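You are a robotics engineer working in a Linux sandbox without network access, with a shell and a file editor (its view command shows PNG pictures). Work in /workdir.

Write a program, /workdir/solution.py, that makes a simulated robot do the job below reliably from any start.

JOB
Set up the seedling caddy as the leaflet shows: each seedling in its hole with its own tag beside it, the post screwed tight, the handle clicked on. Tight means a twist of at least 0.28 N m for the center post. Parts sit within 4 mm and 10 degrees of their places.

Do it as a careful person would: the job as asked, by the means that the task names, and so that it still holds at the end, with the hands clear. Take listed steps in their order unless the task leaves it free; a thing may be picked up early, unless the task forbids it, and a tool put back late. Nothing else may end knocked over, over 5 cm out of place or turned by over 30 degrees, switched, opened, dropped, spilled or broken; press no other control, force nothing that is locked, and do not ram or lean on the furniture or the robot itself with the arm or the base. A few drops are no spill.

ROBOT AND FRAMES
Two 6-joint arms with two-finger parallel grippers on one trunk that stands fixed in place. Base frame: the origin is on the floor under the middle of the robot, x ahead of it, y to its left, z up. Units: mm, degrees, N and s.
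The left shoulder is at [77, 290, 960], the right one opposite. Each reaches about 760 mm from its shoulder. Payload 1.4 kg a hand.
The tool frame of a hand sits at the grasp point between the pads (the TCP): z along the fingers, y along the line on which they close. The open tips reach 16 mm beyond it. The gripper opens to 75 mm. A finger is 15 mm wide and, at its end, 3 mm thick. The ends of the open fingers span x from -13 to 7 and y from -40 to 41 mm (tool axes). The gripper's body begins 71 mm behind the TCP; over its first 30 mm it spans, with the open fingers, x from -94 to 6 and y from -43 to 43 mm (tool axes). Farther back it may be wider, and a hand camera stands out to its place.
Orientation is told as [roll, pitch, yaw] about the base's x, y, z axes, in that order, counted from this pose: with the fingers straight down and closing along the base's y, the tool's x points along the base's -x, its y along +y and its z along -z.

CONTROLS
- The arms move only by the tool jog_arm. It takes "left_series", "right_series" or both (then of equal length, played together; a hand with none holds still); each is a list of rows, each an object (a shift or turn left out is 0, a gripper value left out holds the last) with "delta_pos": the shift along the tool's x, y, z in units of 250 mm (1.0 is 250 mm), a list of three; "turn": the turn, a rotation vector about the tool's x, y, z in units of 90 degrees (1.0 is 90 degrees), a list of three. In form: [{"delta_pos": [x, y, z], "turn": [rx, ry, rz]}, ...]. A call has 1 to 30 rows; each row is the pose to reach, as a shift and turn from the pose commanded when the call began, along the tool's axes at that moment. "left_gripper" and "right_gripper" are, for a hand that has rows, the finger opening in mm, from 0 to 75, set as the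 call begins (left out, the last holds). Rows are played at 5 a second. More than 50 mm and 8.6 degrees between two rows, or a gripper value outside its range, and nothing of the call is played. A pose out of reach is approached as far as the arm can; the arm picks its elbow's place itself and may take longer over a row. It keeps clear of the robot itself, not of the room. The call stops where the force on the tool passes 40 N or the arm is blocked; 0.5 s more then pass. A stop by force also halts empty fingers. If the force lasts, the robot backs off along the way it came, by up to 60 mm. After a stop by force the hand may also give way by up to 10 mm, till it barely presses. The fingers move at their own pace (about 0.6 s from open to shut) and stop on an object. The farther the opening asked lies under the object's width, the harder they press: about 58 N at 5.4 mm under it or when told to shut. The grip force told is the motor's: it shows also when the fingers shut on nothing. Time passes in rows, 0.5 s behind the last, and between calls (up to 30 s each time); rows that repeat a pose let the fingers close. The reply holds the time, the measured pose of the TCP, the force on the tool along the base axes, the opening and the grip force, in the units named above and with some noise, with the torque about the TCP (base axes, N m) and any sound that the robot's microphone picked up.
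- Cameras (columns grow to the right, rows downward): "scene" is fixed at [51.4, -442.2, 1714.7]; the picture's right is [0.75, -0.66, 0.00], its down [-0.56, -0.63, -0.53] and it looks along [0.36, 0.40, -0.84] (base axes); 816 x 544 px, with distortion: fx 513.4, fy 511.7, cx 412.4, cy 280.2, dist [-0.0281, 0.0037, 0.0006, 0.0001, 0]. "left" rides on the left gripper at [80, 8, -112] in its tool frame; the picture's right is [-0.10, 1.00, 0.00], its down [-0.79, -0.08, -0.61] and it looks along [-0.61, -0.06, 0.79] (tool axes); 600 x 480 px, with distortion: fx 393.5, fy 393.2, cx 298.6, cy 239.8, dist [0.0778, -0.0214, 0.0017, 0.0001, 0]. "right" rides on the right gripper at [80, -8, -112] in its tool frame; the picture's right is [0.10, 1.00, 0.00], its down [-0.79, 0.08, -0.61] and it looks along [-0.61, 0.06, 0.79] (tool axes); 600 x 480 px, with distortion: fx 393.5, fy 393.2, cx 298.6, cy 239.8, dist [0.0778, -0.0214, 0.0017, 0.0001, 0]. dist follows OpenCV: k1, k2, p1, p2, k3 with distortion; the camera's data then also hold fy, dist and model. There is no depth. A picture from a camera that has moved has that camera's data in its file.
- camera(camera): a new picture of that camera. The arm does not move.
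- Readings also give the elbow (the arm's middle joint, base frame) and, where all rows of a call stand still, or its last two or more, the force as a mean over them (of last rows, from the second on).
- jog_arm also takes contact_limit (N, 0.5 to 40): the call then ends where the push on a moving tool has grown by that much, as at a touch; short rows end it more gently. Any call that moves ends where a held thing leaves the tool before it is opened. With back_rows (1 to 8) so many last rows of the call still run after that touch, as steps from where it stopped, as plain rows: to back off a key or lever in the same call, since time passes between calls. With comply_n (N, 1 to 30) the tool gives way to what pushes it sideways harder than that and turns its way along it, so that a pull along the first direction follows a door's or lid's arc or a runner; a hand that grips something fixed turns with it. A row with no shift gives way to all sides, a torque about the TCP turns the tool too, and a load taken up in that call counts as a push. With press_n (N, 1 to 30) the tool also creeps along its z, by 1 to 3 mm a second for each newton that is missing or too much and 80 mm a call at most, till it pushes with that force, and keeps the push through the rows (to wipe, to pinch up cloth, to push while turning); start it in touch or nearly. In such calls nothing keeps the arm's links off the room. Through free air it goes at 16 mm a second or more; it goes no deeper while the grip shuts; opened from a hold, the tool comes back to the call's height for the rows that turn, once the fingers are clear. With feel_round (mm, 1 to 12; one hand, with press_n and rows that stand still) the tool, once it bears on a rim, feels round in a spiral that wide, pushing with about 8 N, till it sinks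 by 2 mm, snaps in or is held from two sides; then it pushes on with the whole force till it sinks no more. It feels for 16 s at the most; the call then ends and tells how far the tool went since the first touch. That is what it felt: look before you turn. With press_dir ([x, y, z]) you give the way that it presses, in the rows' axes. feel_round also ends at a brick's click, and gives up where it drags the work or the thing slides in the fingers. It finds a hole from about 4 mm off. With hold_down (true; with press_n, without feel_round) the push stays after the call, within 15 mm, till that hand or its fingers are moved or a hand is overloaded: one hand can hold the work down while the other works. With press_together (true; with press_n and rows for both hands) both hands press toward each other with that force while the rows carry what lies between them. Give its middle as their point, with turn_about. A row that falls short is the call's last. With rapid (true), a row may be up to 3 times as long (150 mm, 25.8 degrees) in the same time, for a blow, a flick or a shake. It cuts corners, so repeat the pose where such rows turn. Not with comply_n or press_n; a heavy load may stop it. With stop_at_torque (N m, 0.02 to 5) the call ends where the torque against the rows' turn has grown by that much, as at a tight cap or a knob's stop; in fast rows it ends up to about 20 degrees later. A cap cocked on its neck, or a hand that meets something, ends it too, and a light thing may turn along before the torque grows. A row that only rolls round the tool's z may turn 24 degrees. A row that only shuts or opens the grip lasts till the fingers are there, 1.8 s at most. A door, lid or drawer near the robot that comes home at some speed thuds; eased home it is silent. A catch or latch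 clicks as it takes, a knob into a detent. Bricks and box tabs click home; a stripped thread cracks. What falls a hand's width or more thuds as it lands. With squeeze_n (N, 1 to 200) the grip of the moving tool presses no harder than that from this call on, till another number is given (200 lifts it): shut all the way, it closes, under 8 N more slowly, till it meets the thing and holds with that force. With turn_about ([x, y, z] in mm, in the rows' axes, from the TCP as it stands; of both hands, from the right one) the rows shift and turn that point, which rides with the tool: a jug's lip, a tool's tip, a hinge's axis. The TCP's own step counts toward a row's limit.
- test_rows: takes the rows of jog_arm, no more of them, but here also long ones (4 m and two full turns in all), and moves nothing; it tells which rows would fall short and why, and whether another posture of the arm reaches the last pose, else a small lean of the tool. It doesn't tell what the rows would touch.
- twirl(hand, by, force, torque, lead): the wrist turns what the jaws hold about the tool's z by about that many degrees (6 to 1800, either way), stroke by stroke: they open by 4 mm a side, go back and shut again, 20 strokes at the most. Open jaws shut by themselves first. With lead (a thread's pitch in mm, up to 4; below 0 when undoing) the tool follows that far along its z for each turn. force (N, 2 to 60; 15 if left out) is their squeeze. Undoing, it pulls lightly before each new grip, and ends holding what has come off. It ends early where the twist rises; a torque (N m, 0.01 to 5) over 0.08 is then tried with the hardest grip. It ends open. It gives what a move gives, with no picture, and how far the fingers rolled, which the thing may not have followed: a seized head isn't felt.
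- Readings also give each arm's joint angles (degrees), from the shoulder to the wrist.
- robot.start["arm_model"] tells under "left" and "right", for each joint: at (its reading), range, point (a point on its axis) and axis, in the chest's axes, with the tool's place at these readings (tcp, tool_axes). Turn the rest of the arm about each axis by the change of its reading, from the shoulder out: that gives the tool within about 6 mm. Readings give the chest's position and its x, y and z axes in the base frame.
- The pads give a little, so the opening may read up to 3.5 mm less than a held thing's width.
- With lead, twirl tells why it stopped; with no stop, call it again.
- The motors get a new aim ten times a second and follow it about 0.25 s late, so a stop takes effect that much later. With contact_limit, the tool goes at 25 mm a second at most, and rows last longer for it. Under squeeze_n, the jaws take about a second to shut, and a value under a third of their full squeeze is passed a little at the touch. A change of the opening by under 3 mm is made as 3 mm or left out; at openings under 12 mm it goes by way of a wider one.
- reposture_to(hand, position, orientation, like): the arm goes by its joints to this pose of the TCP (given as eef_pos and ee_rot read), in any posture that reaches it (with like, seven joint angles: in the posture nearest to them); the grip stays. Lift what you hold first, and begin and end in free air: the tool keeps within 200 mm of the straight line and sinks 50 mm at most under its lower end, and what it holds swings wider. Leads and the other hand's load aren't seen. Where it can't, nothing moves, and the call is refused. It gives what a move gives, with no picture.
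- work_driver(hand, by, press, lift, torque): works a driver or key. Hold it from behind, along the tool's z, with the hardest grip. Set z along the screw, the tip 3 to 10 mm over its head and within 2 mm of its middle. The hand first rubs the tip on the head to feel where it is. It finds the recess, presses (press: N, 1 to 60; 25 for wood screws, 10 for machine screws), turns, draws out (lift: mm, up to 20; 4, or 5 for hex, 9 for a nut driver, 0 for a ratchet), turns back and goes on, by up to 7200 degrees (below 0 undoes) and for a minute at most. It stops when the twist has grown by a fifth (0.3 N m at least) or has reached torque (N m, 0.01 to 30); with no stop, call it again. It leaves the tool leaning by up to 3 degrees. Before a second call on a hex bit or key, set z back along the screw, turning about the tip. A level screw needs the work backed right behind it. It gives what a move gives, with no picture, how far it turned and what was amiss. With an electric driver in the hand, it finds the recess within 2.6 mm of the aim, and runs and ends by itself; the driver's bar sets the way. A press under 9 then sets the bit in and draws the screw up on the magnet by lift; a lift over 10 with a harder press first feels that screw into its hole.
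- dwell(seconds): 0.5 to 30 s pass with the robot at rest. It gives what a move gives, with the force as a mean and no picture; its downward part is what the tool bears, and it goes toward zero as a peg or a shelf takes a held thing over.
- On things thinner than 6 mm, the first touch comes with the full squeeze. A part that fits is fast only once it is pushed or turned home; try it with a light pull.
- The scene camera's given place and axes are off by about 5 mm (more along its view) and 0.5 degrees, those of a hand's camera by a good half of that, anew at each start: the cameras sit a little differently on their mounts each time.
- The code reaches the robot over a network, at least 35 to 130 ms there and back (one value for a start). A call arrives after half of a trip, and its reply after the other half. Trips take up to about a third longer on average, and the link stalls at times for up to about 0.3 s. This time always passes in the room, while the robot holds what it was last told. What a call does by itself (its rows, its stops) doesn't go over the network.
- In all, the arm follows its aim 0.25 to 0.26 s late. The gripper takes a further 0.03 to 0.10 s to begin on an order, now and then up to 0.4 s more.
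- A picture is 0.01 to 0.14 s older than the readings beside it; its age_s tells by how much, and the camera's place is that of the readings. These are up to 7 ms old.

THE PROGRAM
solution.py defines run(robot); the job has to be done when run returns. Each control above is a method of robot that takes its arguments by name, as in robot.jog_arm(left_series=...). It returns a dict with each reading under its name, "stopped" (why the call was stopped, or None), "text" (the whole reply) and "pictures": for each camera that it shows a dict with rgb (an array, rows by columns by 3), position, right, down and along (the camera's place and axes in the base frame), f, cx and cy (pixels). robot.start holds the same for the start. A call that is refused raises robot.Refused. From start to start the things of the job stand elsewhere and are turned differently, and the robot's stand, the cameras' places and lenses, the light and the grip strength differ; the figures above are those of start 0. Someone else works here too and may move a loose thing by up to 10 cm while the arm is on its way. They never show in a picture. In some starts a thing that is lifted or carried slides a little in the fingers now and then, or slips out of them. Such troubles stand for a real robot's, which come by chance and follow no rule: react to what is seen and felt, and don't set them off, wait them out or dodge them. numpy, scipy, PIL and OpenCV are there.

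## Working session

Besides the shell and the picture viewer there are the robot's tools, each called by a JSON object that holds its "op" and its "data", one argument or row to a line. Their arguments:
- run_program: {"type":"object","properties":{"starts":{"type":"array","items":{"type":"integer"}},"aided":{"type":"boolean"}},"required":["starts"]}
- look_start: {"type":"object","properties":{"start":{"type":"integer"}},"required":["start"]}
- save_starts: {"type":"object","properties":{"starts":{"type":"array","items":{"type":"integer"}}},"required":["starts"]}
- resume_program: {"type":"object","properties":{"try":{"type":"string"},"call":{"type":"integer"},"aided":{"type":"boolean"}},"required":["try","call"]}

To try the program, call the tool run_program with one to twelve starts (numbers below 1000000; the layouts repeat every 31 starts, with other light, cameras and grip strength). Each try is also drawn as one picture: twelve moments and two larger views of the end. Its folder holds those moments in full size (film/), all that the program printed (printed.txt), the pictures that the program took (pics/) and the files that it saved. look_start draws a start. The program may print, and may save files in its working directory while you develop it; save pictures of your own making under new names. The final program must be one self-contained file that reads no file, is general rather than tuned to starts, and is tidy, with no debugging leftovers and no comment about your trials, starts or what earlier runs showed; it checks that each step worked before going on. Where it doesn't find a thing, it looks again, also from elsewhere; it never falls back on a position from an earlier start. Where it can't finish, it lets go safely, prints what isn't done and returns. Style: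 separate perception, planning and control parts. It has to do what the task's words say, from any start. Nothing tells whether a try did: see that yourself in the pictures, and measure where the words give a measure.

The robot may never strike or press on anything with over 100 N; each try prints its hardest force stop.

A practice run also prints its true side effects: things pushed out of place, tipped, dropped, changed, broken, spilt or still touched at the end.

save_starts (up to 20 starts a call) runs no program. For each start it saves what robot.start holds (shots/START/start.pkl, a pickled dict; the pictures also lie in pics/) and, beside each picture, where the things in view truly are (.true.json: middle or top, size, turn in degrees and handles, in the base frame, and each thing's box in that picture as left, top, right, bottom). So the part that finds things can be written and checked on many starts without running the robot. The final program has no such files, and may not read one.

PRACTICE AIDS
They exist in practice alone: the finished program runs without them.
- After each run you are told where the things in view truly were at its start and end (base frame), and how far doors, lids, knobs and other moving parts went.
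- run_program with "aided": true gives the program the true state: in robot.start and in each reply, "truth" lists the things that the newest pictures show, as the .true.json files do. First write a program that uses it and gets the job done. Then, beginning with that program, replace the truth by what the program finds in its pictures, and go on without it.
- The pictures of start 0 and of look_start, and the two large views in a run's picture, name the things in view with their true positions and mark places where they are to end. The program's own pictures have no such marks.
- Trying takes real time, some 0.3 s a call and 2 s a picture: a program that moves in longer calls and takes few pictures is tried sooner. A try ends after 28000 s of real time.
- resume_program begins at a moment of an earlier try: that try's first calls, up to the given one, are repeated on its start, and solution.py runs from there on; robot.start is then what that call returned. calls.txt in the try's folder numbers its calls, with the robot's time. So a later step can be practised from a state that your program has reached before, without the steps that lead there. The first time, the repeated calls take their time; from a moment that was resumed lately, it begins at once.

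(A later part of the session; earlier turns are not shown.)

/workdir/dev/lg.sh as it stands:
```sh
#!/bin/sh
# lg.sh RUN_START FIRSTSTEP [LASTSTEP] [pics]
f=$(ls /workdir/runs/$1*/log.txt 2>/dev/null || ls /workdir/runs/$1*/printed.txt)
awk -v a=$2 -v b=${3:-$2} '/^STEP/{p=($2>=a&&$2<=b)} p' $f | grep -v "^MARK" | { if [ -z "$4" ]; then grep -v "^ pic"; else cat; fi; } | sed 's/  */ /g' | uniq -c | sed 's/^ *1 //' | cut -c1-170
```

View /workdir/v/m.png

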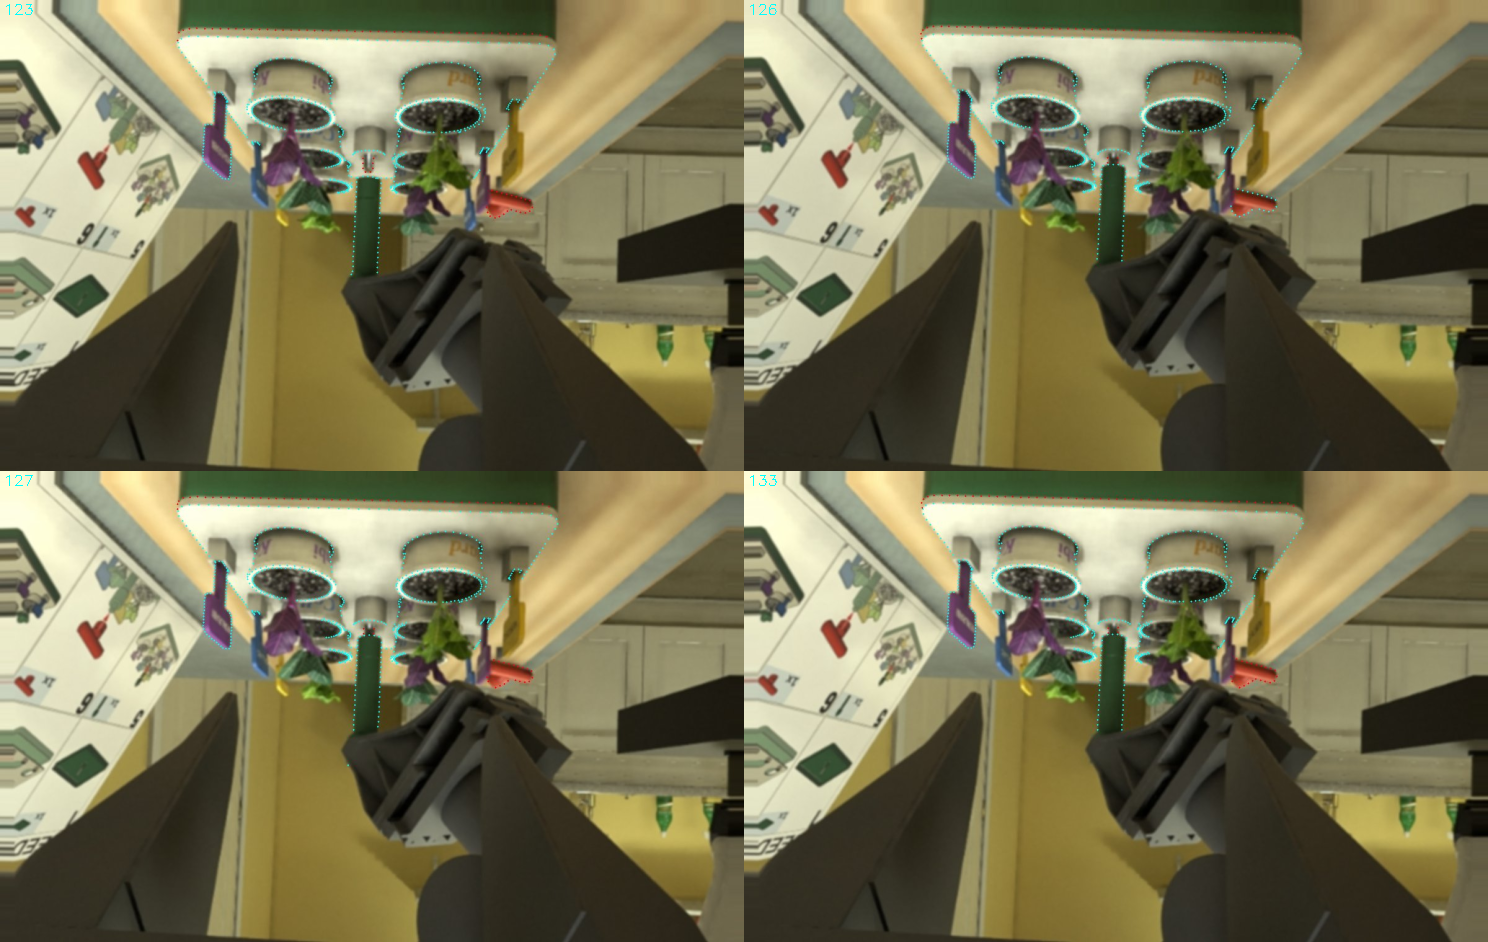

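```bash
cd /workdir/dev && for s in 124 140; do ./lg.sh 037_start$s 18 18 | grep -v "^ seen" | sed 's/spotted handle//; s/yaw [-0-9.]* //g' | awk '/peck/{p=$0;next}{print p,$0;p=""}' | head -22 | cut -c1-170; done; ./lg.sh 037_start137 0 1 | grep -v "UNSEEN\|seedling\|tag" | head -34 | cut -c1-150
```

```text
 STEP 18 click the handle on t=1368 real 1692
 PLAN t=1374 handle L cost 3.9 tilt 18>85 az 58>-0 [ 0. 0. 143.5] 
  before handle seen [-159.83 310.16 15.69] tilt 102.8 true [-171. 295. 11.] tilt 104 err [0.73 0.48 0.59]
  width 16.8 57.9 [-2.34 -0.14 0.78 -0.5 -0.51 -0.48]
  held handle seen [-158.02 308.97 51.38] tilt 103.6 true [-169. 294. 47.] tilt 104 err [0.59 0.31 0.05]
   seen [ 0.27 0.28 157.28] tilt 1.7 true [ 0. 1. 176.] tilt 1 err [ 0.75 -0.98 -0.25]
  hover [0.58 0.47 3.12]
 peck [0. 0.] [ 0.67 -1.03 -1.29] [-2.5, 1.7, 3.1]   seen [ 0.66 -0.46 152.86] tilt 1.3 true [ 0. -1. 172.] tilt 2 err [ 0.27 0.37 -0.66]
 peck [-1.18 0.28] [ 0.47 1.41 -2.81] [-1.4, 0.7, 1.8]   seen [ 0.08 1.15 151.15] tilt 1.3 true [ -1. 0. 171.] tilt 2 err [ 0.65 1.12 -1.38]
 peck [-1.96 -0.75] [-0.24 0.76 -3.17] [-1.1, 0.8, 3.2]   seen [ -0.21 0.39 151.21] tilt 1.8 true [ -2. 0. 171.] tilt 2 err [ 1.25 0.56 -1.32]
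 peck [-2.76 -1.42] [ 0.17 1.63 -3.88] [-0.8, 2.3, 3.0]   seen [ -0.25 1.74 150.08] tilt 1.5 true [ -2. 1. 170.] tilt 2 err [ 1.27 0.74 -1.45]
 peck [-3.49 -3.13] [-1.13 -0.2 -1.59] [-1.6, 1.3, 2.0]   seen [ -1.41 0.03 152.51] tilt 1.2 true [ -3. -1. 172.] tilt 2 err [ 1.22 0.95 -1.01]
 peck [-3.03 -4.29] [-0.01 -2.13 -1.18] [-1.7, 0.6, 3.3]   seen [ -0.51 -1.83 152.84] tilt 1.7 true [ -2. -3. 173.] tilt 2 err [ 0.94 1.13 -1.69]
 peck [-4.05 -3.94] [-2.05 -2.35 -1.13] [-1.3, 1.6, 2.6]   seen [ -1.99 -1.67 153.04] tilt 2.0 true [ -3. -2. 172.] tilt 3 err [ 0.37 0.39 -0.49]
 peck [-4.27 -2. ] [-2.84 -2.79 -1.01] [-1.3, 0.5, 3.4]   seen [ -3.67 -2.93 152.88] tilt 1.3 true [ -5. -4. 173.] tilt 2 err [ 0.91 1.11 -1.64]
 peck [-3.27 0.4 ] [-1.67 1.33 -1.51] [-2.0, 1.2, 2.7]   seen [ -2.27 0.72 152.5 ] tilt 2.3 true [ -4. -1. 172.] tilt 3 err [ 1. 1.9 -1.04]
 peck [-0.87 0.23] [ 0.85 0.91 -1.11] [-2.6, 0.9, 3.1]   seen [ -0.3 0.13 152.35] tilt 1.2 true [ -2. -1. 172.] tilt 2 err [ 1.32 1.15 -1.18]
 peck [0.76 0.33] [ 1.18 0.27 -2.78] [-4.1, 1.3, 3.6]   seen [ 1.76 0.99 151.85] tilt 1.5 true [ 0. 0. 172.] tilt 2 err [ 1.28 1.02 -1.67]
 peck [ 0.56 -1.69] [ 2.06 0.88 -2.13] [-3.9, 1.8, 2.8]   seen [ 1.83 0.14 152.1 ] tilt 1.3 true [ 0. 0. 172.] tilt 2 err [ 1.43 0.29 -1.42]
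 peck [ 0.1 -3.33] [ 1.98 -2.27 -1.3 ] [-1.0, 1.7, 3.1]   seen [ 2.2 -2.1 153.01] tilt 1.6 true [ 0. -3. 173.] tilt 2 err [ 1.68 0.96 -1.52]
 peck [-2.3 -0.93] [-1.47 -2.76 -1.11] [-3.0, 0.9, 2.8]   seen [ -1.11 -2.75 153.34] tilt 2.1 true [ -3. -3. 173.] tilt 2 err [ 1.26 0.44 -1.19]
 peck [-2.52 1.47] [-1.98 -0.51 -0.86] [-1.6, 0.4, 3.9]   seen [ -3.02 -1.89 152.89] tilt 1.6 true [ -5. -2. 172.] tilt 2 err [ 1.5 0.28 -0.63]
 STEP 18 click the handle on t=1140 real 1387
 PLAN t=1151 handle L cost 3.2 tilt 17>85 az -67>-0 [ 0. 0. 143.5] 
  before handle seen [-126.39 351.64 15.43] tilt 102.3 true [-135. 367. 11.] tilt 104 err [0.74 0.89 0.49]
  width 16.5 59.9 [2.01 0.33 0.02 0.74 0.16 0.76]
  held handle seen [-126.31 350.42 52.81] tilt 103.1 true [-134. 367. 49.] tilt 104 err [ 0.09 -0.26 -0.37]
   seen [ -4.91 2.38 160.61] tilt 0.6 true [ -4. 2. 180.] tilt 1 err [-0.88 0.58 -0.92]
  hover [-0.19 -0.48 6.5 ]
 peck [0. 0.] [ 0.74 -0.72 -3.14] [-0.4, 2.2, 3.1]   seen [ -3.53 2.37 151.03] tilt 1.1 true [ -3. 2. 170.] tilt 1 err [-0.81 0.57 -0.49]
 peck [-1.03 0.53] [ 0.5 0.22 -1.86] [0.0, 2.4, 2.8]   seen [ -4.67 2.58 152.12] tilt 1.2 true [ -4. 2. 171.] tilt 1 err [-0.84 0.92 -0.41]
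 peck [-1.27 1.53] [-0.2 -0.34 -1.76] [0.5, 0.5, 3.1]   seen [ -5.04 2.86 152.45] tilt 1.5 true [ -5. 2. 171.] tilt 2 err [-0.26 1.3 -0.07]
 peck [-0.83 2.55] [-0.17 0.08 -1.71] [0.5, 0.7, 3.6]   seen [ -4.94 3.27 152.53] tilt 1.5 true [ -5. 3. 171.] tilt 1 err [-0.22 0.67 0. ]
 peck [-1.09 0.94] [ 0.61 -0.02 -2.16] [-0.3, 3.2, 2.9]   seen [ -4.4 2.43 151.91] tilt 1.1 true [ -4. 2. 171.] tilt 1 err [-0.66 0.65 -0.61]
 peck [-2.38 0.32] [-1.22 -1.76 -0.43] [-0.3, -0.5, 2.6]   seen [ -5.59 1.08 153.71] tilt 1.7 true [ -5. 1. 172.] tilt 2 err [-0.9 0.53 0.18]
 peck [-0.97 2.52] [-1.92 0.88 -0.52] [-2.0, 1.8, 2.0]   seen [ -6.63 3.21 153.48] tilt 1.1 true [ -6. 3. 172.] tilt 1 err [-0.87 0.45 -0.04]
 peck [1.18 3.07] [-0.83 0.72 -1.43] [-0.6, 2.8, 2.9]   seen [ -5.42 3.54 152.82] tilt 1.3 true [ -5. 3. 172.] tilt 1 err [-0.76 0.79 -0.71]
 peck [2.67 3.41] [ 0.99 0.62 -2.98] [-0.9, 2.7, 1.3]   seen [ -3.79 3.11 151.11] tilt 1.4 true [ -4. 3. 170.] tilt 1 err [-0.1 0.44 -0.42]
 peck [2.58 1.52] [ 1.4 0.35 -6.37] [-1.1, 1.0, 1.2]   seen [ -3.63 2.72 147.68] tilt 0.9 true [ -3. 2. 167.] tilt 1 err [-0.84 0.91 -0.85]
  down [ 1.12 -0.21 -0.57] [0.2, -1.1, 0.3]
  after handle seen [ -4.12 2.11 143.06] tilt 0.8 true [ -3. 2. 162.] tilt 0 err [-0.87 0.15 -0.46]
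  push 12 [-2.44 -2.48 -1.09 -0.24 0.42 -0.03] [-3.5, -2.3, 10.9]
  ! 597 None {'heard': 'snap'}
  push 18 [-3.5 -1.72 -2.55 -0.38 0.6 0.09] [-1.4, -0.1, 17.2]
STEP 0 find the parts t=0 real 0
 post seen [-199.03 183.97 8.25] yaw 168.7 tilt 86.3 true [-147. 185. 12.] yaw -179.0 tilt 86 err [ 0.86 -0.63 -0.34]
 handle seen [-101.6 282.13 16.19] yaw 151.5 tilt 105.1 true [-118. 291. 11.] yaw -118.0 tilt 104 err [ 0.65 -0.49 0.38]
 plate seen [ 31.3 357.14 11.05] yaw 0.9 tilt 0.1 true [ 31. 357. 14.] yaw 91.0 tilt 0 err [0.29 0.13 0.55]
STEP 1 lay the plate on the tray t=82 real 77
PLAN t=93 plate L cost 0.2 tilt 10>10 az -68>-69 [ 0. 0. 30.] 
 before plate seen [ 31.25 357.27 11.03] yaw 0.9 tilt 0.1 true [ 31. 357. 14.] yaw 91.0 tilt 0 err [0.24 0.27 0.53]
 width 21.8 53.5 [-1.7 -0.02 -0.21 0.15 0. 0.96]
 held plate seen [ 29.62 356.22 40.7 ] yaw 0.1 tilt 0.7 true [ 29. 357. 45.] yaw 90.0 tilt 1 err [ 0.67 -0.77 -0.8 ]
 peck [0. 0.] [-1.96 -0.36 -8.85] [-0.9, 1.2, -1.2]
 down [-0.52 -0.45 0.2 ] [1.7, -1.9, 2.3]
 after plate seen [ 0.54 -0.16 30.02] yaw -0.1 tilt 0.2 true [ 0. 0. 33.] yaw 90.0 tilt 0 err [ 0.53 -0.17 0.52]
Trouble: the tray is not to be seen
PLAN t=401 plate L cost 0.2 tilt 15>15 az -89>-90 [ 0. 0. 30.] 
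 before plate seen [ 0.14 -0.13 30.14] yaw -0.2 tilt 0.1 true [ 0. 0. 33.] yaw 90.0 tilt 0 err [ 0.13 -0.13 0.64]
 width 23.1 54.8 [-1.86 -0.04 0.65 0.06 -0.14 0.02]
 held plate seen [-0.91 0.22 58.9 ] yaw -0.1 tilt 0.7 true [-1. 1. 62.] yaw 90.0 tilt 1 err [ 0.12 -0.81 0.4 ]
 peck [0. 0.] [-1.82 1.06 0.94] [3.2, -0.4, 5.6]
 peck [ 1.27 -0.74] [-0.67 -0.06 0.72] [1.1, -1.3, 4.9]
 peck [ 2.37 -0.7 ] [ 1.05 -1.39 0.58] [1.0, -0.4, 4.2]
 peck [2.06 0.69] [-3.29 1.72 0.71] [5.9, -3.5, 5.9]
 peck [ 4.46 -0.1 ] [ 2.37 -1.64 0.65] [-0.2, -0.2, 4.5]
 peck [3.22 1.47] [ 1.17 -0.84 0.47] [0.9, -0.4, 3.8]
 peck [2.82 2.69] [-0.39 0.78 0.91] [3.3, -3.8, 5.6]
 peck [3.93 2.77] [0.14 0.41 0.66] [2.7, -2.5, 4.8]
 peck [3.21 1.43] [0.9 1.1 0.64] [2.5, -2.1, 6.1]
 peck [ 1.95 -0.39] [1.05 2.47 0.61] [-2.9, 2.1, 6.0]
 peck [ 0.59 -2.79] [ 0.02 -1.71 0.82] [3.2, -1.6, 5.9]
 peck [-0.69 -2.43] [-3.66 0.27 0.55] [4.3, -2.3, 4.3]
 peck [ 0.62 -3.45] [-0.4 -1.72 0.71] [4.0, -3.1, 6.7]
 peck [-0.36 -2.88] [-0.9 -2.01 0.64] [4.6, -3.3, 4.6]
 peck [ 1.95 -1.06] [-1.75 -1.63 0.48] [-0.2, 0.8, 5.0]
 peck [4.35 0.51] [ 0.38 -1.46 0.57] [2.7, -3.7, 5.7]
 peck [5.77 1.95] [ 1.28 -0.67 0.73] [2.1, -2.3, 6.0]
```

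```bash
cd /workdir/dev; cp -r src src_v6; wc -l src/*; cat src/70_job*
```

```text
   101 src/10_basics.py
   307 src/20_shapes.py
    79 src/30_kinematics.py
   353 src/40_perception.py
   110 src/45_calibration.py
   355 src/47_world.py
   393 src/50_planning.py
   556 src/60_control.py
   192 src/70_job.py
  2446 total


# ---------------------------------------------------------------------------------------------------
# The job
# ---------------------------------------------------------------------------------------------------

class Job(Fitter):
    TRIES = 10
    FAR, PULL = 530.0, 45.0
    SPOTS = {1: ((30, 320), (-140, 270)), -1: ((50, -260), (70, -420), (-130, -230), (-130, -320))}
    HAUNTS = {TAG: ((-130, -230), (-130, -320)), CUP: ((50, -260), (70, -420), (60, -540), (-50, -330)),
              PLATE: ((30, 320),), POST: ((-140, 270), (-60, 400)), HANDLE: ((-140, 270), (-200, 370), (-60, 450))}
    SLANTS = (Z - 0.7 * X, Z - 0.4 * X + 0.5 * Y, Z - 0.4 * X - 0.5 * Y, Z)

    def __init__(self, robot):
        super().__init__(robot)
        self.mishaps = (Trouble, robot.Refused)
        self.tours_in_vain = 0

    def survey(self):
        """Finds the tray, calibrates each arm on it, and looks over each arm's side of the bench."""
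        for side in (1, -1):
            self.arm = self.arms[side]
            self.park()
        for x, y in ((480, 80), (480, -80), (480, 240), (400, 80), (600, 80)):
            if not self.world.base:
                self.view(np.array([x, y, BOARD_TOP]), 430, [])
        if not self.world.base:
            raise Trouble("the tray is not in sight")
        for side in (-1, 1):
            self.use(side)
            earlier = []
            for distance in (380, 300, 340, 290):
                self.view(carry(self.world.caddy, 30 * Z), distance, earlier, [self.world.base])
            self.world.calibration.copy_landmark(TRAY, BENCH)
            for spot in self.SPOTS[side]:
                self.view(carry(self.world.bench, (*spot, 20)), 320, [], self.world.things, self.SLANTS[0])

    def unclear(self):
        return [thing for thing in self.world.things if thing.doubted or thing.shape.kind_colours and not thing.kind]

    def tour(self):
        """Spots and slants for a search: first where the missing things are mostly kept, then all over the bench."""
        if self.tours_in_vain >= 2:
            return
        for slant in self.SLANTS[1:]:
            for shape, spots in self.HAUNTS.items():
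                yield from ((spot, slant) for spot in spots if self.world.lacks(shape))
        for slant in self.SLANTS[::3]:
            for y in range(-540, 460, 165):
                yield from (((x, y), slant) for x in ((-160, 0, 130) if y % 2 else (130, 0, -160)))
        self.tours_in_vain += 1

    def take_stock(self):
        """Looks again till each thing is known: first where an unclear one was, then elsewhere."""
        world, eyes, tour = self.world, {}, self.tour()
        slants = collections.defaultdict(lambda: list(self.SLANTS))
        while self.unclear() or any(map(world.lacks, STOCK)):
            thing = next((thing for thing in self.unclear() if slants[thing]), None)
            if thing:
                distance = 230 if thing not in eyes and not thing.is_landmark else 330
                self.view(thing.middle, distance, eyes.setdefault(thing, []), [thing], slants[thing].pop(0))
                continue
            spot, slant = next(tour, (None, None))
            if spot is None:
                missing = [shape.name for shape in STOCK if world.lacks(shape)] or ["kind of a seedling or tag"]
                raise Trouble(f"the {missing[0]} is not to be seen")
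            self.view(carry(world.bench, (*spot, 20)), 340, [], world.things, slant)

    def choose(self, berth):
        """The thing for a berth: one that is on the caddy already, or else of twins the left one for the left berth."""
        world = self.world
        twins = [other for other in CUP_BERTHS + TAG_BERTHS if other.name == berth.name and other is not berth]
        things = [thing for thing in world.all(berth.shape) if thing.kind == berth.kind]
        for twin in twins:
            gaps = [twin.miss(world.caddy, thing.frame)[0] for thing in things]
            if min(gaps, default=NEVER) < 20:
                things.pop(np.argmin(gaps))
        if not things:
            for thing in world.all(berth.shape):
                thing.votes *= thing.settled
            raise Trouble(f"no {berth.name} is left")
        leftward = np.sign(sum(berth.poses[0, 1, 3] - twin.poses[0, 1, 3] for twin in twins))
        return max(things, key=lambda thing: (berth.miss(world.caddy, thing.frame)[0] < 20,
                                              world.over_caddy(thing.middle), leftward * thing.middle[1]))

    def fill(self, berth):
        """Carries the right thing, by stopovers if need be, till it is seen in the berth."""
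        if self.held and (self.plan is None or berth is PLATE_BERTH):
            self.lay_aside()
        elif self.held:
            self.replan(berth)
        for _ in range(6):
            self.take_stock()
            if not self.held:
                thing = self.choose(berth)
                thing.settled = berth.holds(self.world.caddy, thing)
                if thing.settled:
                    return thing
                if berth is PLATE_BERTH and not self.world.over_caddy(thing.middle):
                    self.preview(thing, berth)
                self.take(thing, berth)
            self.set_down(berth)
        raise Trouble(f"the {berth.name} does not sit in its place")

    def lay_plate(self):
        self.fill(PLATE_BERTH)
        self.world.cover()

    def draw_near(self):
        """Slides a far caddy nearer, so that the hand gets to the far sockets without touching the plants."""
        self.take_stock()
        if self.world.caddy[0, 3] > self.FAR:
            shift = self.planner.free_shift((self.world.bench - self.world.caddy)[:3, 3] * (1, 1, 0) - self.PULL * X)
            self.drag(self.world.base, shift, 0)

    def fit_post(self):
        self.take_stock()
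        if not self.world.one(POST).settled:
            self.fill(POST_LOOSE)
        post = self.world.one(POST)
        self.screw(post)
        if not POST_BERTH.holds(self.world.caddy, post):
            raise Trouble("the post is not down on the plate")

    def put_back(self):
        """Slides the caddy back toward where it stood."""
        self.take_stock()
        shift = self.planner.free_shift((self.world.bench - self.world.caddy)[:3, 3] * (1, 1, 0))
        if length(shift) > 25:
            self.drag(self.world.one(POST), shift, 8)

    def fit_handle(self):
        self.press(self.fill(HANDLE_LOOSE))
        if not self.clicked:
            raise Trouble("the handle has not clicked")

    def review(self):
        """Looks at the seedlings and tags afresh, and mends what is out of place."""
        world, earlier = self.world, []
        if self.held:
            self.lay_aside()
        for thing in world.all(CUP) + world.all(TAG):
            thing.doubted, thing.settled = True, False
        for slant in self.SLANTS[:3]:
            self.view(carry(world.caddy, 60 * Z), 300, earlier, world.things, slant)
        for berth in CUP_BERTHS + TAG_BERTHS:
            self.fill(berth)

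    def inspect(self):
        self.review()
        for berth in (POST_BERTH, HANDLE_BERTH):
            if not berth.holds(self.world.caddy, self.world.one(berth.shape)):
                raise Trouble(f"the {berth.name} does not sit in its place")

    def clear_hands(self, put_down):
        if self.held:
            put_down()
        self.park()

    def persist(self, step):
        """Tries a step again after each trouble. Returns whether it got done."""
        for attempt in range(self.TRIES):
            try:
                if attempt:
                    self.recover()
                step()
                return True
            except self.mishaps as trouble:
                print(f"Trouble: {trouble}")
        return False

    def steps(self):
        """The steps in the leaflet's order, each with its name."""
        return [("find the parts", self.survey), ("lay the plate on the tray", self.lay_plate),
                ("bring the caddy within reach", self.draw_near),
                *((f"set a {berth.name}", functools.partial(self.fill, berth)) for berth in CUP_BERTHS + TAG_BERTHS),
                ("check the seedlings and tags", self.review),
                ("screw the post tight", self.fit_post), ("put the caddy where it stood", self.put_back),
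                ("click the handle on", self.fit_handle), ("check the caddy", self.inspect)]

    def work(self):
        left = self.steps()
        while left and self.persist(left[0][1]):
            left.pop(0)
        if not any(self.persist(functools.partial(self.clear_hands, way)) for way in (self.lay_aside, self.hand_back)):
            left.append(("take the hand away", None))
        print("Not done: " + "; ".join(name for name, _ in left) if left else "The caddy is set up.")


def run(robot):
    Job(robot).work()
```

```bash
cd /workdir/dev; cat src/60_control*
```

```text
# ---------------------------------------------------------------------------------------------------
# Control: the joints are springs with friction, so commands lead the wanted readings and shake them loose
# ---------------------------------------------------------------------------------------------------

class Arm:
    FRICTION = np.array([0.25, 1.0, 0.6, 0.8, 0.45, 0.45])
    STIFFNESS = np.radians([80, 75, 80, 14, 13, 13])
    DITHER = np.array([0.3, 1.3, -0.9, 1.1, 0.6, 0.7])
    ROWS = 30

    def __init__(self, robot, hand, calibration):
        self.robot, self.hand, self.side, self.calibration = robot, hand, SIDES[hand], calibration
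        self.reply = robot.start
        self.command, self.command_known = self.read, False
        self.droop = np.array([0, -0.2, -0.25, 0, 0, 0])
        self.sounds = ""

    def reading(self, name):
        return self.reply[f"{self.hand}_{name}"]

    @property
    def read(self):
        axes = Rotation.from_euler("xyz", self.reading("ee_rot"), degrees=True).as_matrix() @ FINGERS_DOWN
        return joints_for(self.side, pose(self.reading("eef_pos"), axes))

    @property
    def opening(self):
        return self.reading("grip_width")

    @property
    def stance(self):
        return Stance(self.side, self.read, self.command, self.opening)

    @property
    def tool(self):
        return self.calibration.tool(self.stance)

    def readings_for(self, tools):
        return np.clip(self.calibration.readings_for(self.side, tools), LOWEST - 3, HIGHEST)

    def take_picture(self):
        picture = self.robot.camera(camera=self.hand)["pictures"][self.hand]
        axes = Rotation.from_matrix(np.column_stack([picture[name] for name in ("right", "down", "along")])).as_matrix()
        read = joints_for(self.side, pose(picture["position"], axes) @ inverse(camera_mount(self.side)))
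        command = np.clip(self.command, read - 2 * self.FRICTION, read + 2 * self.FRICTION)
        return View(picture), Stance(self.side, read, command, self.opening)

    def reset_command(self):
        """Commands the present pose outright. Rows count from the command, which is unknown after a stop."""
        self.command = self.read
        self.reply = self.robot.reposture_to(hand=self.hand, position=self.reading("eef_pos"), orientation=self.reading("ee_rot"),
                                             like=self.reading("joint angles"))
        self.command_known = True

    def play(self, commands, opening=None, **options):
        """Plays joint commands as rows."""
        commands = self.playable(np.clip(commands, LOWEST - 6, HIGHEST + 1))
        if opening is not None:
            options[f"{self.hand}_gripper"] = float(np.clip(opening, 0, 75))
        for first in range(0, len(commands), self.ROWS):
            chunk = commands[first:first + self.ROWS]
            steps = inverse(tool_at(self.side, self.command)) @ tool_at(self.side, chunk)
            options[f"{self.hand}_series"] = [{"delta_pos": (step[:3, 3] / 250).tolist(), "turn": (turn_of(step) / 90).tolist()}
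                                              for step in steps]
            self.reply, self.command = self.robot.jog_arm(**options), chunk[-1]
            self.sounds += self.reply.get("heard") or ""
            if self.reply["stopped"]:
                self.command, self.command_known = self.read, "now the measured one" in self.reply["stopped"]
                if "torque grew" in self.reply["stopped"]:
                    return
                raise Trouble(f"the {self.hand} arm stopped: {self.reply['stopped']}")

    def follow(self, legs, extra=0.0, **options):
        """Passes through runs of joint readings, leading each joint by its friction and pausing between the runs."""
        commands = [self.command[None]]
        for leg in legs:
            if len(leg) > 1:
                lead = self.FRICTION * np.tanh(np.gradient(leg, axis=0) * (len(leg) - 1) / 0.5)
                commands += [leg + self.droop + extra + 0.9 * lead]
        commands += [commands[-1][-1:]]
        self.play(np.vstack(commands[1:]), **options)

    def playable(self, commands):
        """The commands, with more of them where a row would be too long."""
        pairs = np.stack([np.vstack([self.command, commands[:-1]]), commands], 1)
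        return np.vstack([np.vstack([subdivided(self.side, pair, 45, 7.5)[1:-1], pair[1]]) for pair in pairs])

    def travel(self, corners):
        if not self.command_known:
            self.reset_command()
        self.follow([subdivided(self.side, pair, 32, 6) for pair in np.stack([corners[:-1], corners[1:]], 1)])

    def slide(self, *tools, step=7.0):
        """Moves the tool along straight lines."""
        legs = []
        for start, end in zip((self.tool, *tools), tools):
            change = change_between(start, end)
            count = int(np.ceil(max(length(change[:3]) / step, length(change[3:]) / 4)))
            legs.append(self.readings_for(nudged(start, np.linspace(0, 1, count + 1)[:, None] * change)))
        self.follow(legs)

    def shake(self, commands, strengths):
        """Plays each command with a swing of the dither, to and fro by turns."""
        swings = np.outer(strengths * (-1) ** np.arange(len(strengths)), self.DITHER)
        self.play(np.repeat(commands + swings, 2, 0))

    def settle(self, tool, tolerance=1.0, point=np.zeros(3), tries=3):
        """Brings a point that rides with the tool to its place, within the tolerance if it can."""
        wanted = self.readings_for(tool)
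        for _ in range(tries):
            if length((carry(self.tool, point) - carry(tool, point)) * (1, 1, 0.5)) < tolerance:
                break
            self.shake(wanted + self.droop, np.linspace(1, 0.5, 6))
            self.droop = np.clip(self.droop + 0.3 * (wanted - self.read), -self.FRICTION / 2, self.FRICTION / 2)

    def effort(self, joints, point, push):
        """How far the joints must be commanded beyond their readings to push down on a point."""
        true = joints + self.calibration.joint_errors(self.side, joints)
        return joint_torques(self.side, true, point, -push * Z) / self.STIFFNESS

    def lean(self, command):
        """Eases the command over to another while the hand is held in place by what it touches."""
        steps = subdivided(self.side, np.array([self.command, command]), 12, 3)
        self.play(np.vstack([steps[1:], command]))

    def relax(self):
        self.lean(self.read)

    def pause(self, seconds):
        self.reply = self.robot.dwell(seconds=seconds)

    def set_fingers(self, opening, squeeze=200.0):
        """Opens or shuts the fingers, and waits till they rest."""
        self.play(np.tile(self.command, (5, 1)), opening, squeeze_n=squeeze)
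        for _ in range(6):
            before = self.opening
            if abs(before - opening) < 3:
                break
            self.play(np.tile(self.command, (3, 1)))
            if abs(self.opening - before) < 0.4:
                break


class Worker:
    """Looks, fetches and sets down, with one arm at a time."""

    def __init__(self, robot):
        self.world = World()
        self.planner = Planner(self.world)
        self.arms = {side: Arm(robot, hand, self.world.calibration) for hand, side in SIDES.items()}
        self.arm = self.arms[1]
        self.held = self.plan = self.source = self.taken_by = None
        self.spotter_out, self.refusals, self.slides = False, 0, 0

    @property
    def skin(self):
        hand = hand_skin(self.arm.side, self.arm.opening)
        return np.vstack([hand, carry(self.held.in_tool, self.held.shape.skin)]) if self.held else hand

    def look(self):
        """Takes a picture into the world. One that surprises is taken again, since the arm may still have swayed."""
        for again in (True, False):
            observer = Observer(self.world, *self.arm.take_picture())
            observer.observe()
            if not (again and observer.surprised):
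                return observer.view.eye
            self.arm.pause(2)

    def failure(self, tool, message):
        """A trouble after which plans keep away from a tool pose."""
        self.planner.shunned[self.arm.side].append(tool)
        return Trouble(message)

    def use(self, side):
        if side != self.arm.side:
            self.park()
            self.arm = self.arms[side]

    def park(self):
        self.travel(self.planner.park(self.arm.side))

    def travel(self, joints):
        for _ in range(3):
            corners = self.planner.route(self.arm.side, self.arm.read, joints, self.skin, [self.held])
            if corners is not None:
                return self.arm.travel(corners)
            self.withdraw([self.held])
        raise Trouble("the hand has no clear way")

    def go(self, tool, opening=None):
        """Travels to a tool pose. The fingers narrow before the way, or widen after it."""
        if opening is not None and opening < self.arm.opening - 3:
            self.arm.set_fingers(opening)
        self.travel(self.arm.readings_for(tool))
        if opening is not None and opening > self.arm.opening + 3:
            self.arm.set_fingers(opening)

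    def view(self, target, distance, earlier, without=(), toward=Z):
        """Looks at a point from somewhere new, with the arm in use if that can."""
        floor = BOARD_TOP + 140 * any(map(self.world.lacks, STOCK))
        for side in (self.arm.side,) if self.held else (self.arm.side, -self.arm.side):
            tool = self.planner.lookout(side, target, distance, earlier, floor, [*without, self.held], toward)
            if tool is not None:
                self.use(side)
                self.go(tool, None if self.held else 75)
                earlier.append(self.look())
                return

    @contextlib.contextmanager
    def other_arm(self):
        """Changes to the free arm for a while. The arm in use stands still with what it holds."""
        arm, held = self.arm, self.held
        if held:
            held.frame = arm.tool @ held.in_tool
        self.world.stand_by(arm.stance)
        self.arm, self.held = self.arms[-arm.side], None
        try:
            yield
        finally:
            self.arm, self.held = arm, held
            self.world.stand_by(None)

    def call_spotter(self):
        """Sends the free arm to where it sees the held thing and the mouth of its berth from the side, if it can."""
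        thing, mouth = self.held, carry(self.world.caddy @ self.plan.goal, self.plan.berth.depth * Z)
        with self.other_arm():
            tool = self.planner.side_view(self.arm.side, thing, mouth)
            if tool is not None:
                self.spotter_out = True
                self.go(tool)

    def dismiss_spotter(self):
        if self.spotter_out:
            with self.other_arm():
                self.park()
            self.spotter_out = False

    def check(self):
        """Looks at the caddy, with the spotter if there is one."""
        with self.other_arm() if self.spotter_out else contextlib.nullcontext():
            self.look()

    def transfer(self, thing, berth):
        for makeshift in (False, True):
            plan = Errand(self.planner, thing, berth, self.arm.side, makeshift).plan()
            if plan:
                return plan
        raise Trouble(f"there is no way to bring the {thing.name} to its place")

    def preview(self, thing, berth):
        """Looks at a berth from where the hand will be, for a thing that will hide it."""
        plan = self.transfer(thing, berth)
        self.use(plan.side)
        self.go(shifted(self.world.caddy @ plan.goal @ plan.grasp, (berth.depth + 25) * Z), 75)
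        self.look()

    def approach(self, thing, berth):
        """Brings the open hand before a thing and looks at it there, till the plan suits what is seen."""
        for _ in range(4):
            plan, planned = self.transfer(thing, berth), inverse(self.world.bench) @ thing.frame
            tool = thing.frame @ plan.grasp
            self.use(plan.side)
            self.go(shifted(tool, STANDOFF * plan.way_in), plan.opening)
            self.look()
            if not self.world.just_saw(thing) or thing.kind != berth.kind:
                thing.doubted = True
                raise self.failure(tool, f"the {berth.name} is not where it was")
            change = change_between(self.world.bench @ planned, thing.frame)
            if length(change[:3]) < 6 and length(change[3:]) < 6:
                return plan
        raise self.failure(tool, f"the {thing.name} is not seen in one place")

    def grips(self, shape):
        return 0.75 * shape.width < self.arm.opening < shape.width + 3

    def grip(self, thing, berth):
        """Shuts the fingers on a thing in a way that suits its berth. Returns the plan."""
        plan = self.approach(thing, berth)
        arm, tool = self.arm, thing.frame @ plan.grasp
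        arm.slide(tool)
        arm.settle(tool, 1.8)
        arm.set_fingers(0, thing.shape.squeeze)
        if not self.grips(thing.shape):
            thing.doubted = True
            raise self.failure(tool, f"the fingers missed the {thing.name}")
        return plan

    def let_go(self, plan):
        self.arm.relax()
        self.arm.set_fingers(plan.opening)
        self.held = None
        self.world.touch_caddy(0.6)
        self.arm.slide(shifted(self.arm.tool, STANDOFF * plan.way_out))
        self.look()

    def take(self, thing, berth):
        self.plan = self.grip(thing, berth)
        self.source = Berth(thing.shape, (inverse(self.world.caddy) @ thing.frame)[None], HOLDER_TOP * (thing.shape is TAG))
        tool = thing.frame @ self.plan.grasp
        off_aim = carry(inverse(self.arm.tool), tool[:3, 3]) * (1, 0, 1)
        thing.in_tool = thing.gripped = thing.sighted = shifted(inverse(self.plan.grasp), off_aim)
        self.held, self.taken_by, self.refusals, self.slides = thing, self.plan, 0, 0
        for arm in self.arms.values():
            arm.sounds = ""
        self.arm.slide(shifted(tool, LIFT * Z))
        self.look()

    def drag(self, thing, shift, rise):
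        """Slides the caddy by one of its parts. Pulling up by some rise keeps it from tipping."""
        goal = inverse(self.world.caddy) @ shifted(thing.frame, shift)
        plan = self.grip(thing, Berth(thing.shape, goal[None]))
        arm, start = self.arm, self.arm.tool
        shift = (self.world.caddy @ goal - thing.frame)[:3, 3]
        arm.slide(shifted(start, rise * Z), shifted(start, shift + rise * Z), step=5)
        arm.settle(shifted(start, shift + rise * Z), 1.5)
        arm.slide(shifted(start, shift))
        self.world.move_caddy(pose((arm.tool - start)[:3, 3] * (1, 1, 0)))
        self.let_go(plan)

    def hover(self, height):
        """The tool pose that holds the thing so high over its goal."""
        return shifted(self.world.caddy @ self.plan.goal, height * Z) @ inverse(self.held.in_tool)

    def offset(self):
        """Where the held thing is, counted from its goal."""
        return (self.arm.tool @ self.held.in_tool - self.world.caddy @ self.plan.goal)[:3, 3]

    def has_slid(self):
        """Whether the held thing has left the planned grasp. One that keeps seeming to is given more leeway."""
        change = change_between(self.plan.grasp, inverse(self.held.in_tool))
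        return max(length(change[:3]), length(change[3:])) > max(6, 3 * self.slides)

    def replan(self, berth):
        """Plans anew for the held thing. No plan is left if there is no way."""
        self.plan, self.slides = None, self.slides + 1
        self.plan = self.transfer(self.held, berth)

    def carry_over(self, berth):
        """Brings the held thing over its goal, and plans anew if it has slid in the fingers."""
        for _ in range(6):
            if not self.grips(self.held.shape):
                raise Trouble(f"the {self.held.name} has slipped out")
            if self.has_slid():
                self.replan(berth)
            self.go(self.hover(self.plan.berth.depth + HOVER))
            self.look()
            if self.world.base.doubted:
                raise Trouble("the caddy is not where it was")
            if not self.has_slid() and length(self.offset()[:2]) < 25:
                return
        raise Trouble(f"the {self.held.name} keeps sliding")

    def enter(self):
        """Pecks round the mouth of a berth till the held thing goes in."""
        arm, shape, depth = self.arm, self.held.shape, self.plan.berth.depth
        arm.slide(self.hover(depth + 6))
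        if shape.needs_spotter:
            self.call_spotter()
        if self.spotter_out:
            self.check()
            tell(self.held, "spotted"); print("     hover", self.offset() - depth * Z)
        arm.settle(self.hover(depth + 6), 0.7 * shape.leeway, self.held.in_tool[:3, 3])
        misses, aim = [], np.zeros(3)
        for count in range(1, 25):
            arm.slide(shifted(self.hover(depth - 9), aim), step=4.5)
            print("     peck", aim[:2], self.offset() - depth * Z, arm.reading("contact_force"))
            if self.spotter_out:
                self.check()
            beside = np.any(np.abs(self.offset()[:2]) > shape.astray)
            if self.spotter_out: tell(self.held, "spotted"); print("     seen", self.offset() - depth * Z)
            if self.offset()[2] < depth - min(4.5, 0.55 * depth) and not beside:
                return
            misses.append(self.offset())
            up = shifted(self.hover(depth + 11), aim)
            if beside:
                up = shifted(arm.tool, (depth + 11 - self.offset()[2]) * Z)
            aim = aim + np.clip(0.7 * (likeliest_spot(misses, shape.leeway) - misses[-1]) * (1, 1, 0), -2 * shape.leeway, 2 * shape.leeway)
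            aim = np.clip(aim, -7 * shape.leeway, 7 * shape.leeway)
            arm.slide(up, shifted(self.hover(depth + 11), aim))
            if count % shape.pecks_per_look == 0:
                self.world.touch_caddy(0.5)
                self.check()
            if self.has_slid():
                raise Trouble(f"the {self.held.name} has slid in the fingers")
        raise self.failure(self.hover(0), f"the {self.held.name} does not go in")

    def lower(self):
        """Lowers the held thing till it bears. If it is stuck on the way it is not let go, unless that keeps happening."""
        arm = self.arm
        arm.slide(self.hover(-3))
        joints = arm.readings_for(self.hover(-3))
        arm.shake(joints + arm.effort(joints, carry(self.hover(0), self.held.in_tool[:3, 3]), 1.5), np.linspace(1, 0.5, 4))
        print("     down", self.offset(), arm.reading("contact_force"))
        if length(self.offset()) > 6.5:
            self.check()
            print("     down again", self.offset()); tell(self.held)
            if length(self.offset()) > 6.5 and self.refusals < 2:
                self.refusals += 1
                raise self.failure(self.hover(0), f"the {self.held.name} does not go down into its place")

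    def set_down(self, berth):
        self.carry_over(berth)
        thing, plan = self.held, self.plan
        if plan.berth.depth:
            self.enter()
        self.lower()
        self.world.put(thing, self.world.caddy @ plan.goal, spread_of((2, 2, 1.5), (2, 2, 3)))
        self.let_go(plan)
        if self.spotter_out:
            self.check()
        self.dismiss_spotter()

    def lay_aside(self):
        """Sets the held thing down wherever that is easiest."""
        thing, side = self.held, self.arm.side
        berths = [self.source, *Errand(self.planner, thing, self.source, side).stopovers()]
        plans = [Errand(self.planner, thing, berth, side).search([], NEVER) for berth in berths]
        self.plan = min(filter(None, plans), key=lambda plan: plan.cost, default=None)
        if self.plan:
            self.set_down(self.plan.berth)
        else:
            self.hand_back()

    def hand_back(self):
        """Lets the held thing go where it was taken, with the hand as it was then."""
        frame = self.world.caddy @ self.source.poses[0]
        tool, sunk = frame @ self.taken_by.grasp, self.held.in_tool
        floors = [carry(tool @ in_tool, self.held.shape.corners)[:, 2].min() for in_tool in (inverse(self.taken_by.grasp), sunk)]
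        tool = shifted(tool, (floors[0] - floors[1]) * Z)
        self.go(shifted(tool, LIFT * Z))
        self.arm.slide(tool)
        self.world.put(self.held, frame, ASKEW)
        self.let_go(dataclasses.replace(self.taken_by, way_out=self.taken_by.way_in))

    def recover(self):
        """After a trouble: notes a lost thing, and gets the hand clear."""
        arm, thing = self.arm, self.held
        if not arm.command_known:
            arm.reset_command()
        arm.relax()
        if thing and thing.held and not self.grips(thing.shape):
            below = (*carry(arm.tool @ thing.in_tool, thing.shape.centre)[:2], BOARD_TOP)
            self.world.put(thing, shifted(thing.shape.resting(thing.shape.rests[0].tilt, 0.0), below), ASKEW)
        if not (thing and thing.held):
            self.held = None
            arm.set_fingers(max(arm.opening + 12, 30))
        if self.world.base:
            self.world.touch_caddy(2)
        self.dismiss_spotter()
        self.withdraw([self.held])

    def withdraw(self, without):
        self.arm.slide(self.planner.escape(self.arm.side, self.arm.tool, self.skin, without))


class Fitter(Worker):
    """Also screws the post and presses the handle on."""
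    TWIST_STOP, TWIST, TWIST_SQUEEZE, HOLD_DOWN, MOST_TURNS = 0.45, 0.55, 42.0, 9.0, 8
    PUSHES = (12, 18, 24, 29, 34)

    def screw(self, post):
        """Turns the post stroke by stroke till it is tight."""
        side, grasps = self.planner.sweep(post)
        span = self.planner.SWEEP_STEP * (len(grasps) - 1)
        self.use(side)
        middle = shifted(grasps[len(grasps) // 2], post.frame[:3, 3])
        self.go(self.planner.escape(side, middle, hand_skin(side, POST.opening), [post]), POST.opening)
        self.look()
        self.arm.slide(self.post_axis(post) @ grasps[len(grasps) // 2])
        for _ in range(int(self.MOST_TURNS * 360 / span)):
            self.arm.follow([self.arc(self.post_axis(post), grasps[0], 0, 7)])
            self.look()
            tell(post, "stroke")
            tight = self.stroke(self.post_axis(post), grasps[0], span)
            self.world.touch_caddy(1.5)
            if tight:
                self.withdraw([post])
                self.look()
                return
        raise Trouble("the post does not get tight")

    def post_axis(self, post):
        if not self.world.just_saw(post):
            raise Trouble("the post is not seen on the stud")
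        height = np.clip(carry(inverse(self.world.caddy), post.frame[:3, 3])[2], POST_SEAT, POST_SEAT + THREAD)
        return pose(carry(self.world.caddy, height * Z))

    def swing(self, grasp):
        """How far the hand has come round, clockwise from a grasp."""
        return wrapped(heading(grasp[:3, 1]) - heading(self.arm.tool[:3, 1]) - 90) + 90

    def arc(self, axis, grasp, end, step):
        angles = np.linspace(self.swing(grasp), end, int(abs(end - self.swing(grasp)) / step) + 2)
        return self.arm.readings_for(axis @ pose(axes=rot(Z, -angles)) @ grasp)

    def stroke(self, axis, grasp, span):
        """Grips, turns and lets go. Returns whether the post is tight."""
        arm, tight = self.arm, False

        def twist(end, step, **options):
            """Turns while pushing down, which keeps the caddy from turning along. Returns the twist at the end."""
            joints = self.arc(axis, grasp, min(end, span), step)
            push = arm.effort(joints, carry(axis, POST_GRIP * Z), self.HOLD_DOWN)
            arm.follow([joints], push, **options)
            print("     twist", self.swing(grasp), arm.reading("torque"), arm.reading("contact_force"), arm.opening)
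            return arm.reading("torque")[2]

        if length((arm.tool - axis @ grasp)[:3, 3]) > 6:
            arm.slide(axis @ grasp)
        arm.settle(axis @ grasp, 2.0)
        arm.set_fingers(0, self.TWIST_SQUEEZE)
        if not self.grips(POST):
            raise Trouble("the fingers missed the post")
        for _ in range(30):
            if tight or self.swing(grasp) > span - 8:
                break
            felt = twist(self.swing(grasp) + 5, 2.5)
            tight = felt > self.TWIST
            if felt < self.TWIST / 2:
                twist(span, self.planner.SWEEP_STEP, stop_at_torque=self.TWIST_STOP)
        arm.relax()
        arm.set_fingers(POST.opening)
        return tight

    def press(self, handle):
        """Pushes on the handle with the shut fingertips, harder and harder till it clicks."""
        side, tool = self.planner.push(carry(handle.frame, HANDLE_TOP * Z), [handle])
        on_handle = inverse(pose(carry(handle.frame, HANDLE_TOP * Z))) @ tool
        self.use(side)
        arm = self.arm
        self.go(shifted(tool, LIFT * Z), 40)
        self.look()
        if not self.world.just_saw(handle):
            raise Trouble("the handle is not seen on the post")
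        top = carry(self.world.caddy @ HANDLE_LOOSE.poses[0], HANDLE_TOP * Z)
        tool = shifted(on_handle, top)
        arm.set_fingers(0, 20)
        arm.slide(shifted(tool, 4 * Z))
        arm.settle(shifted(tool, 4 * Z), 1.5, FINGERTIP * Z)
        joints = arm.readings_for(shifted(tool, -2 * Z))
        for push in self.PUSHES:
            arm.lean(joints + arm.effort(joints, top, push))
            print("     push", push, off(arm, tool, FINGERTIP * Z), arm.reading("contact_force"))
            if self.clicked:
                break
        arm.relax()
        self.world.touch_caddy(1.5)
        arm.slide(shifted(tool, LIFT * Z))
        arm.set_fingers(40)
        self.look()

    @property
    def clicked(self):
        return any(sound in arm.sounds for arm in self.arms.values() for sound in ("snap", "click"))
```

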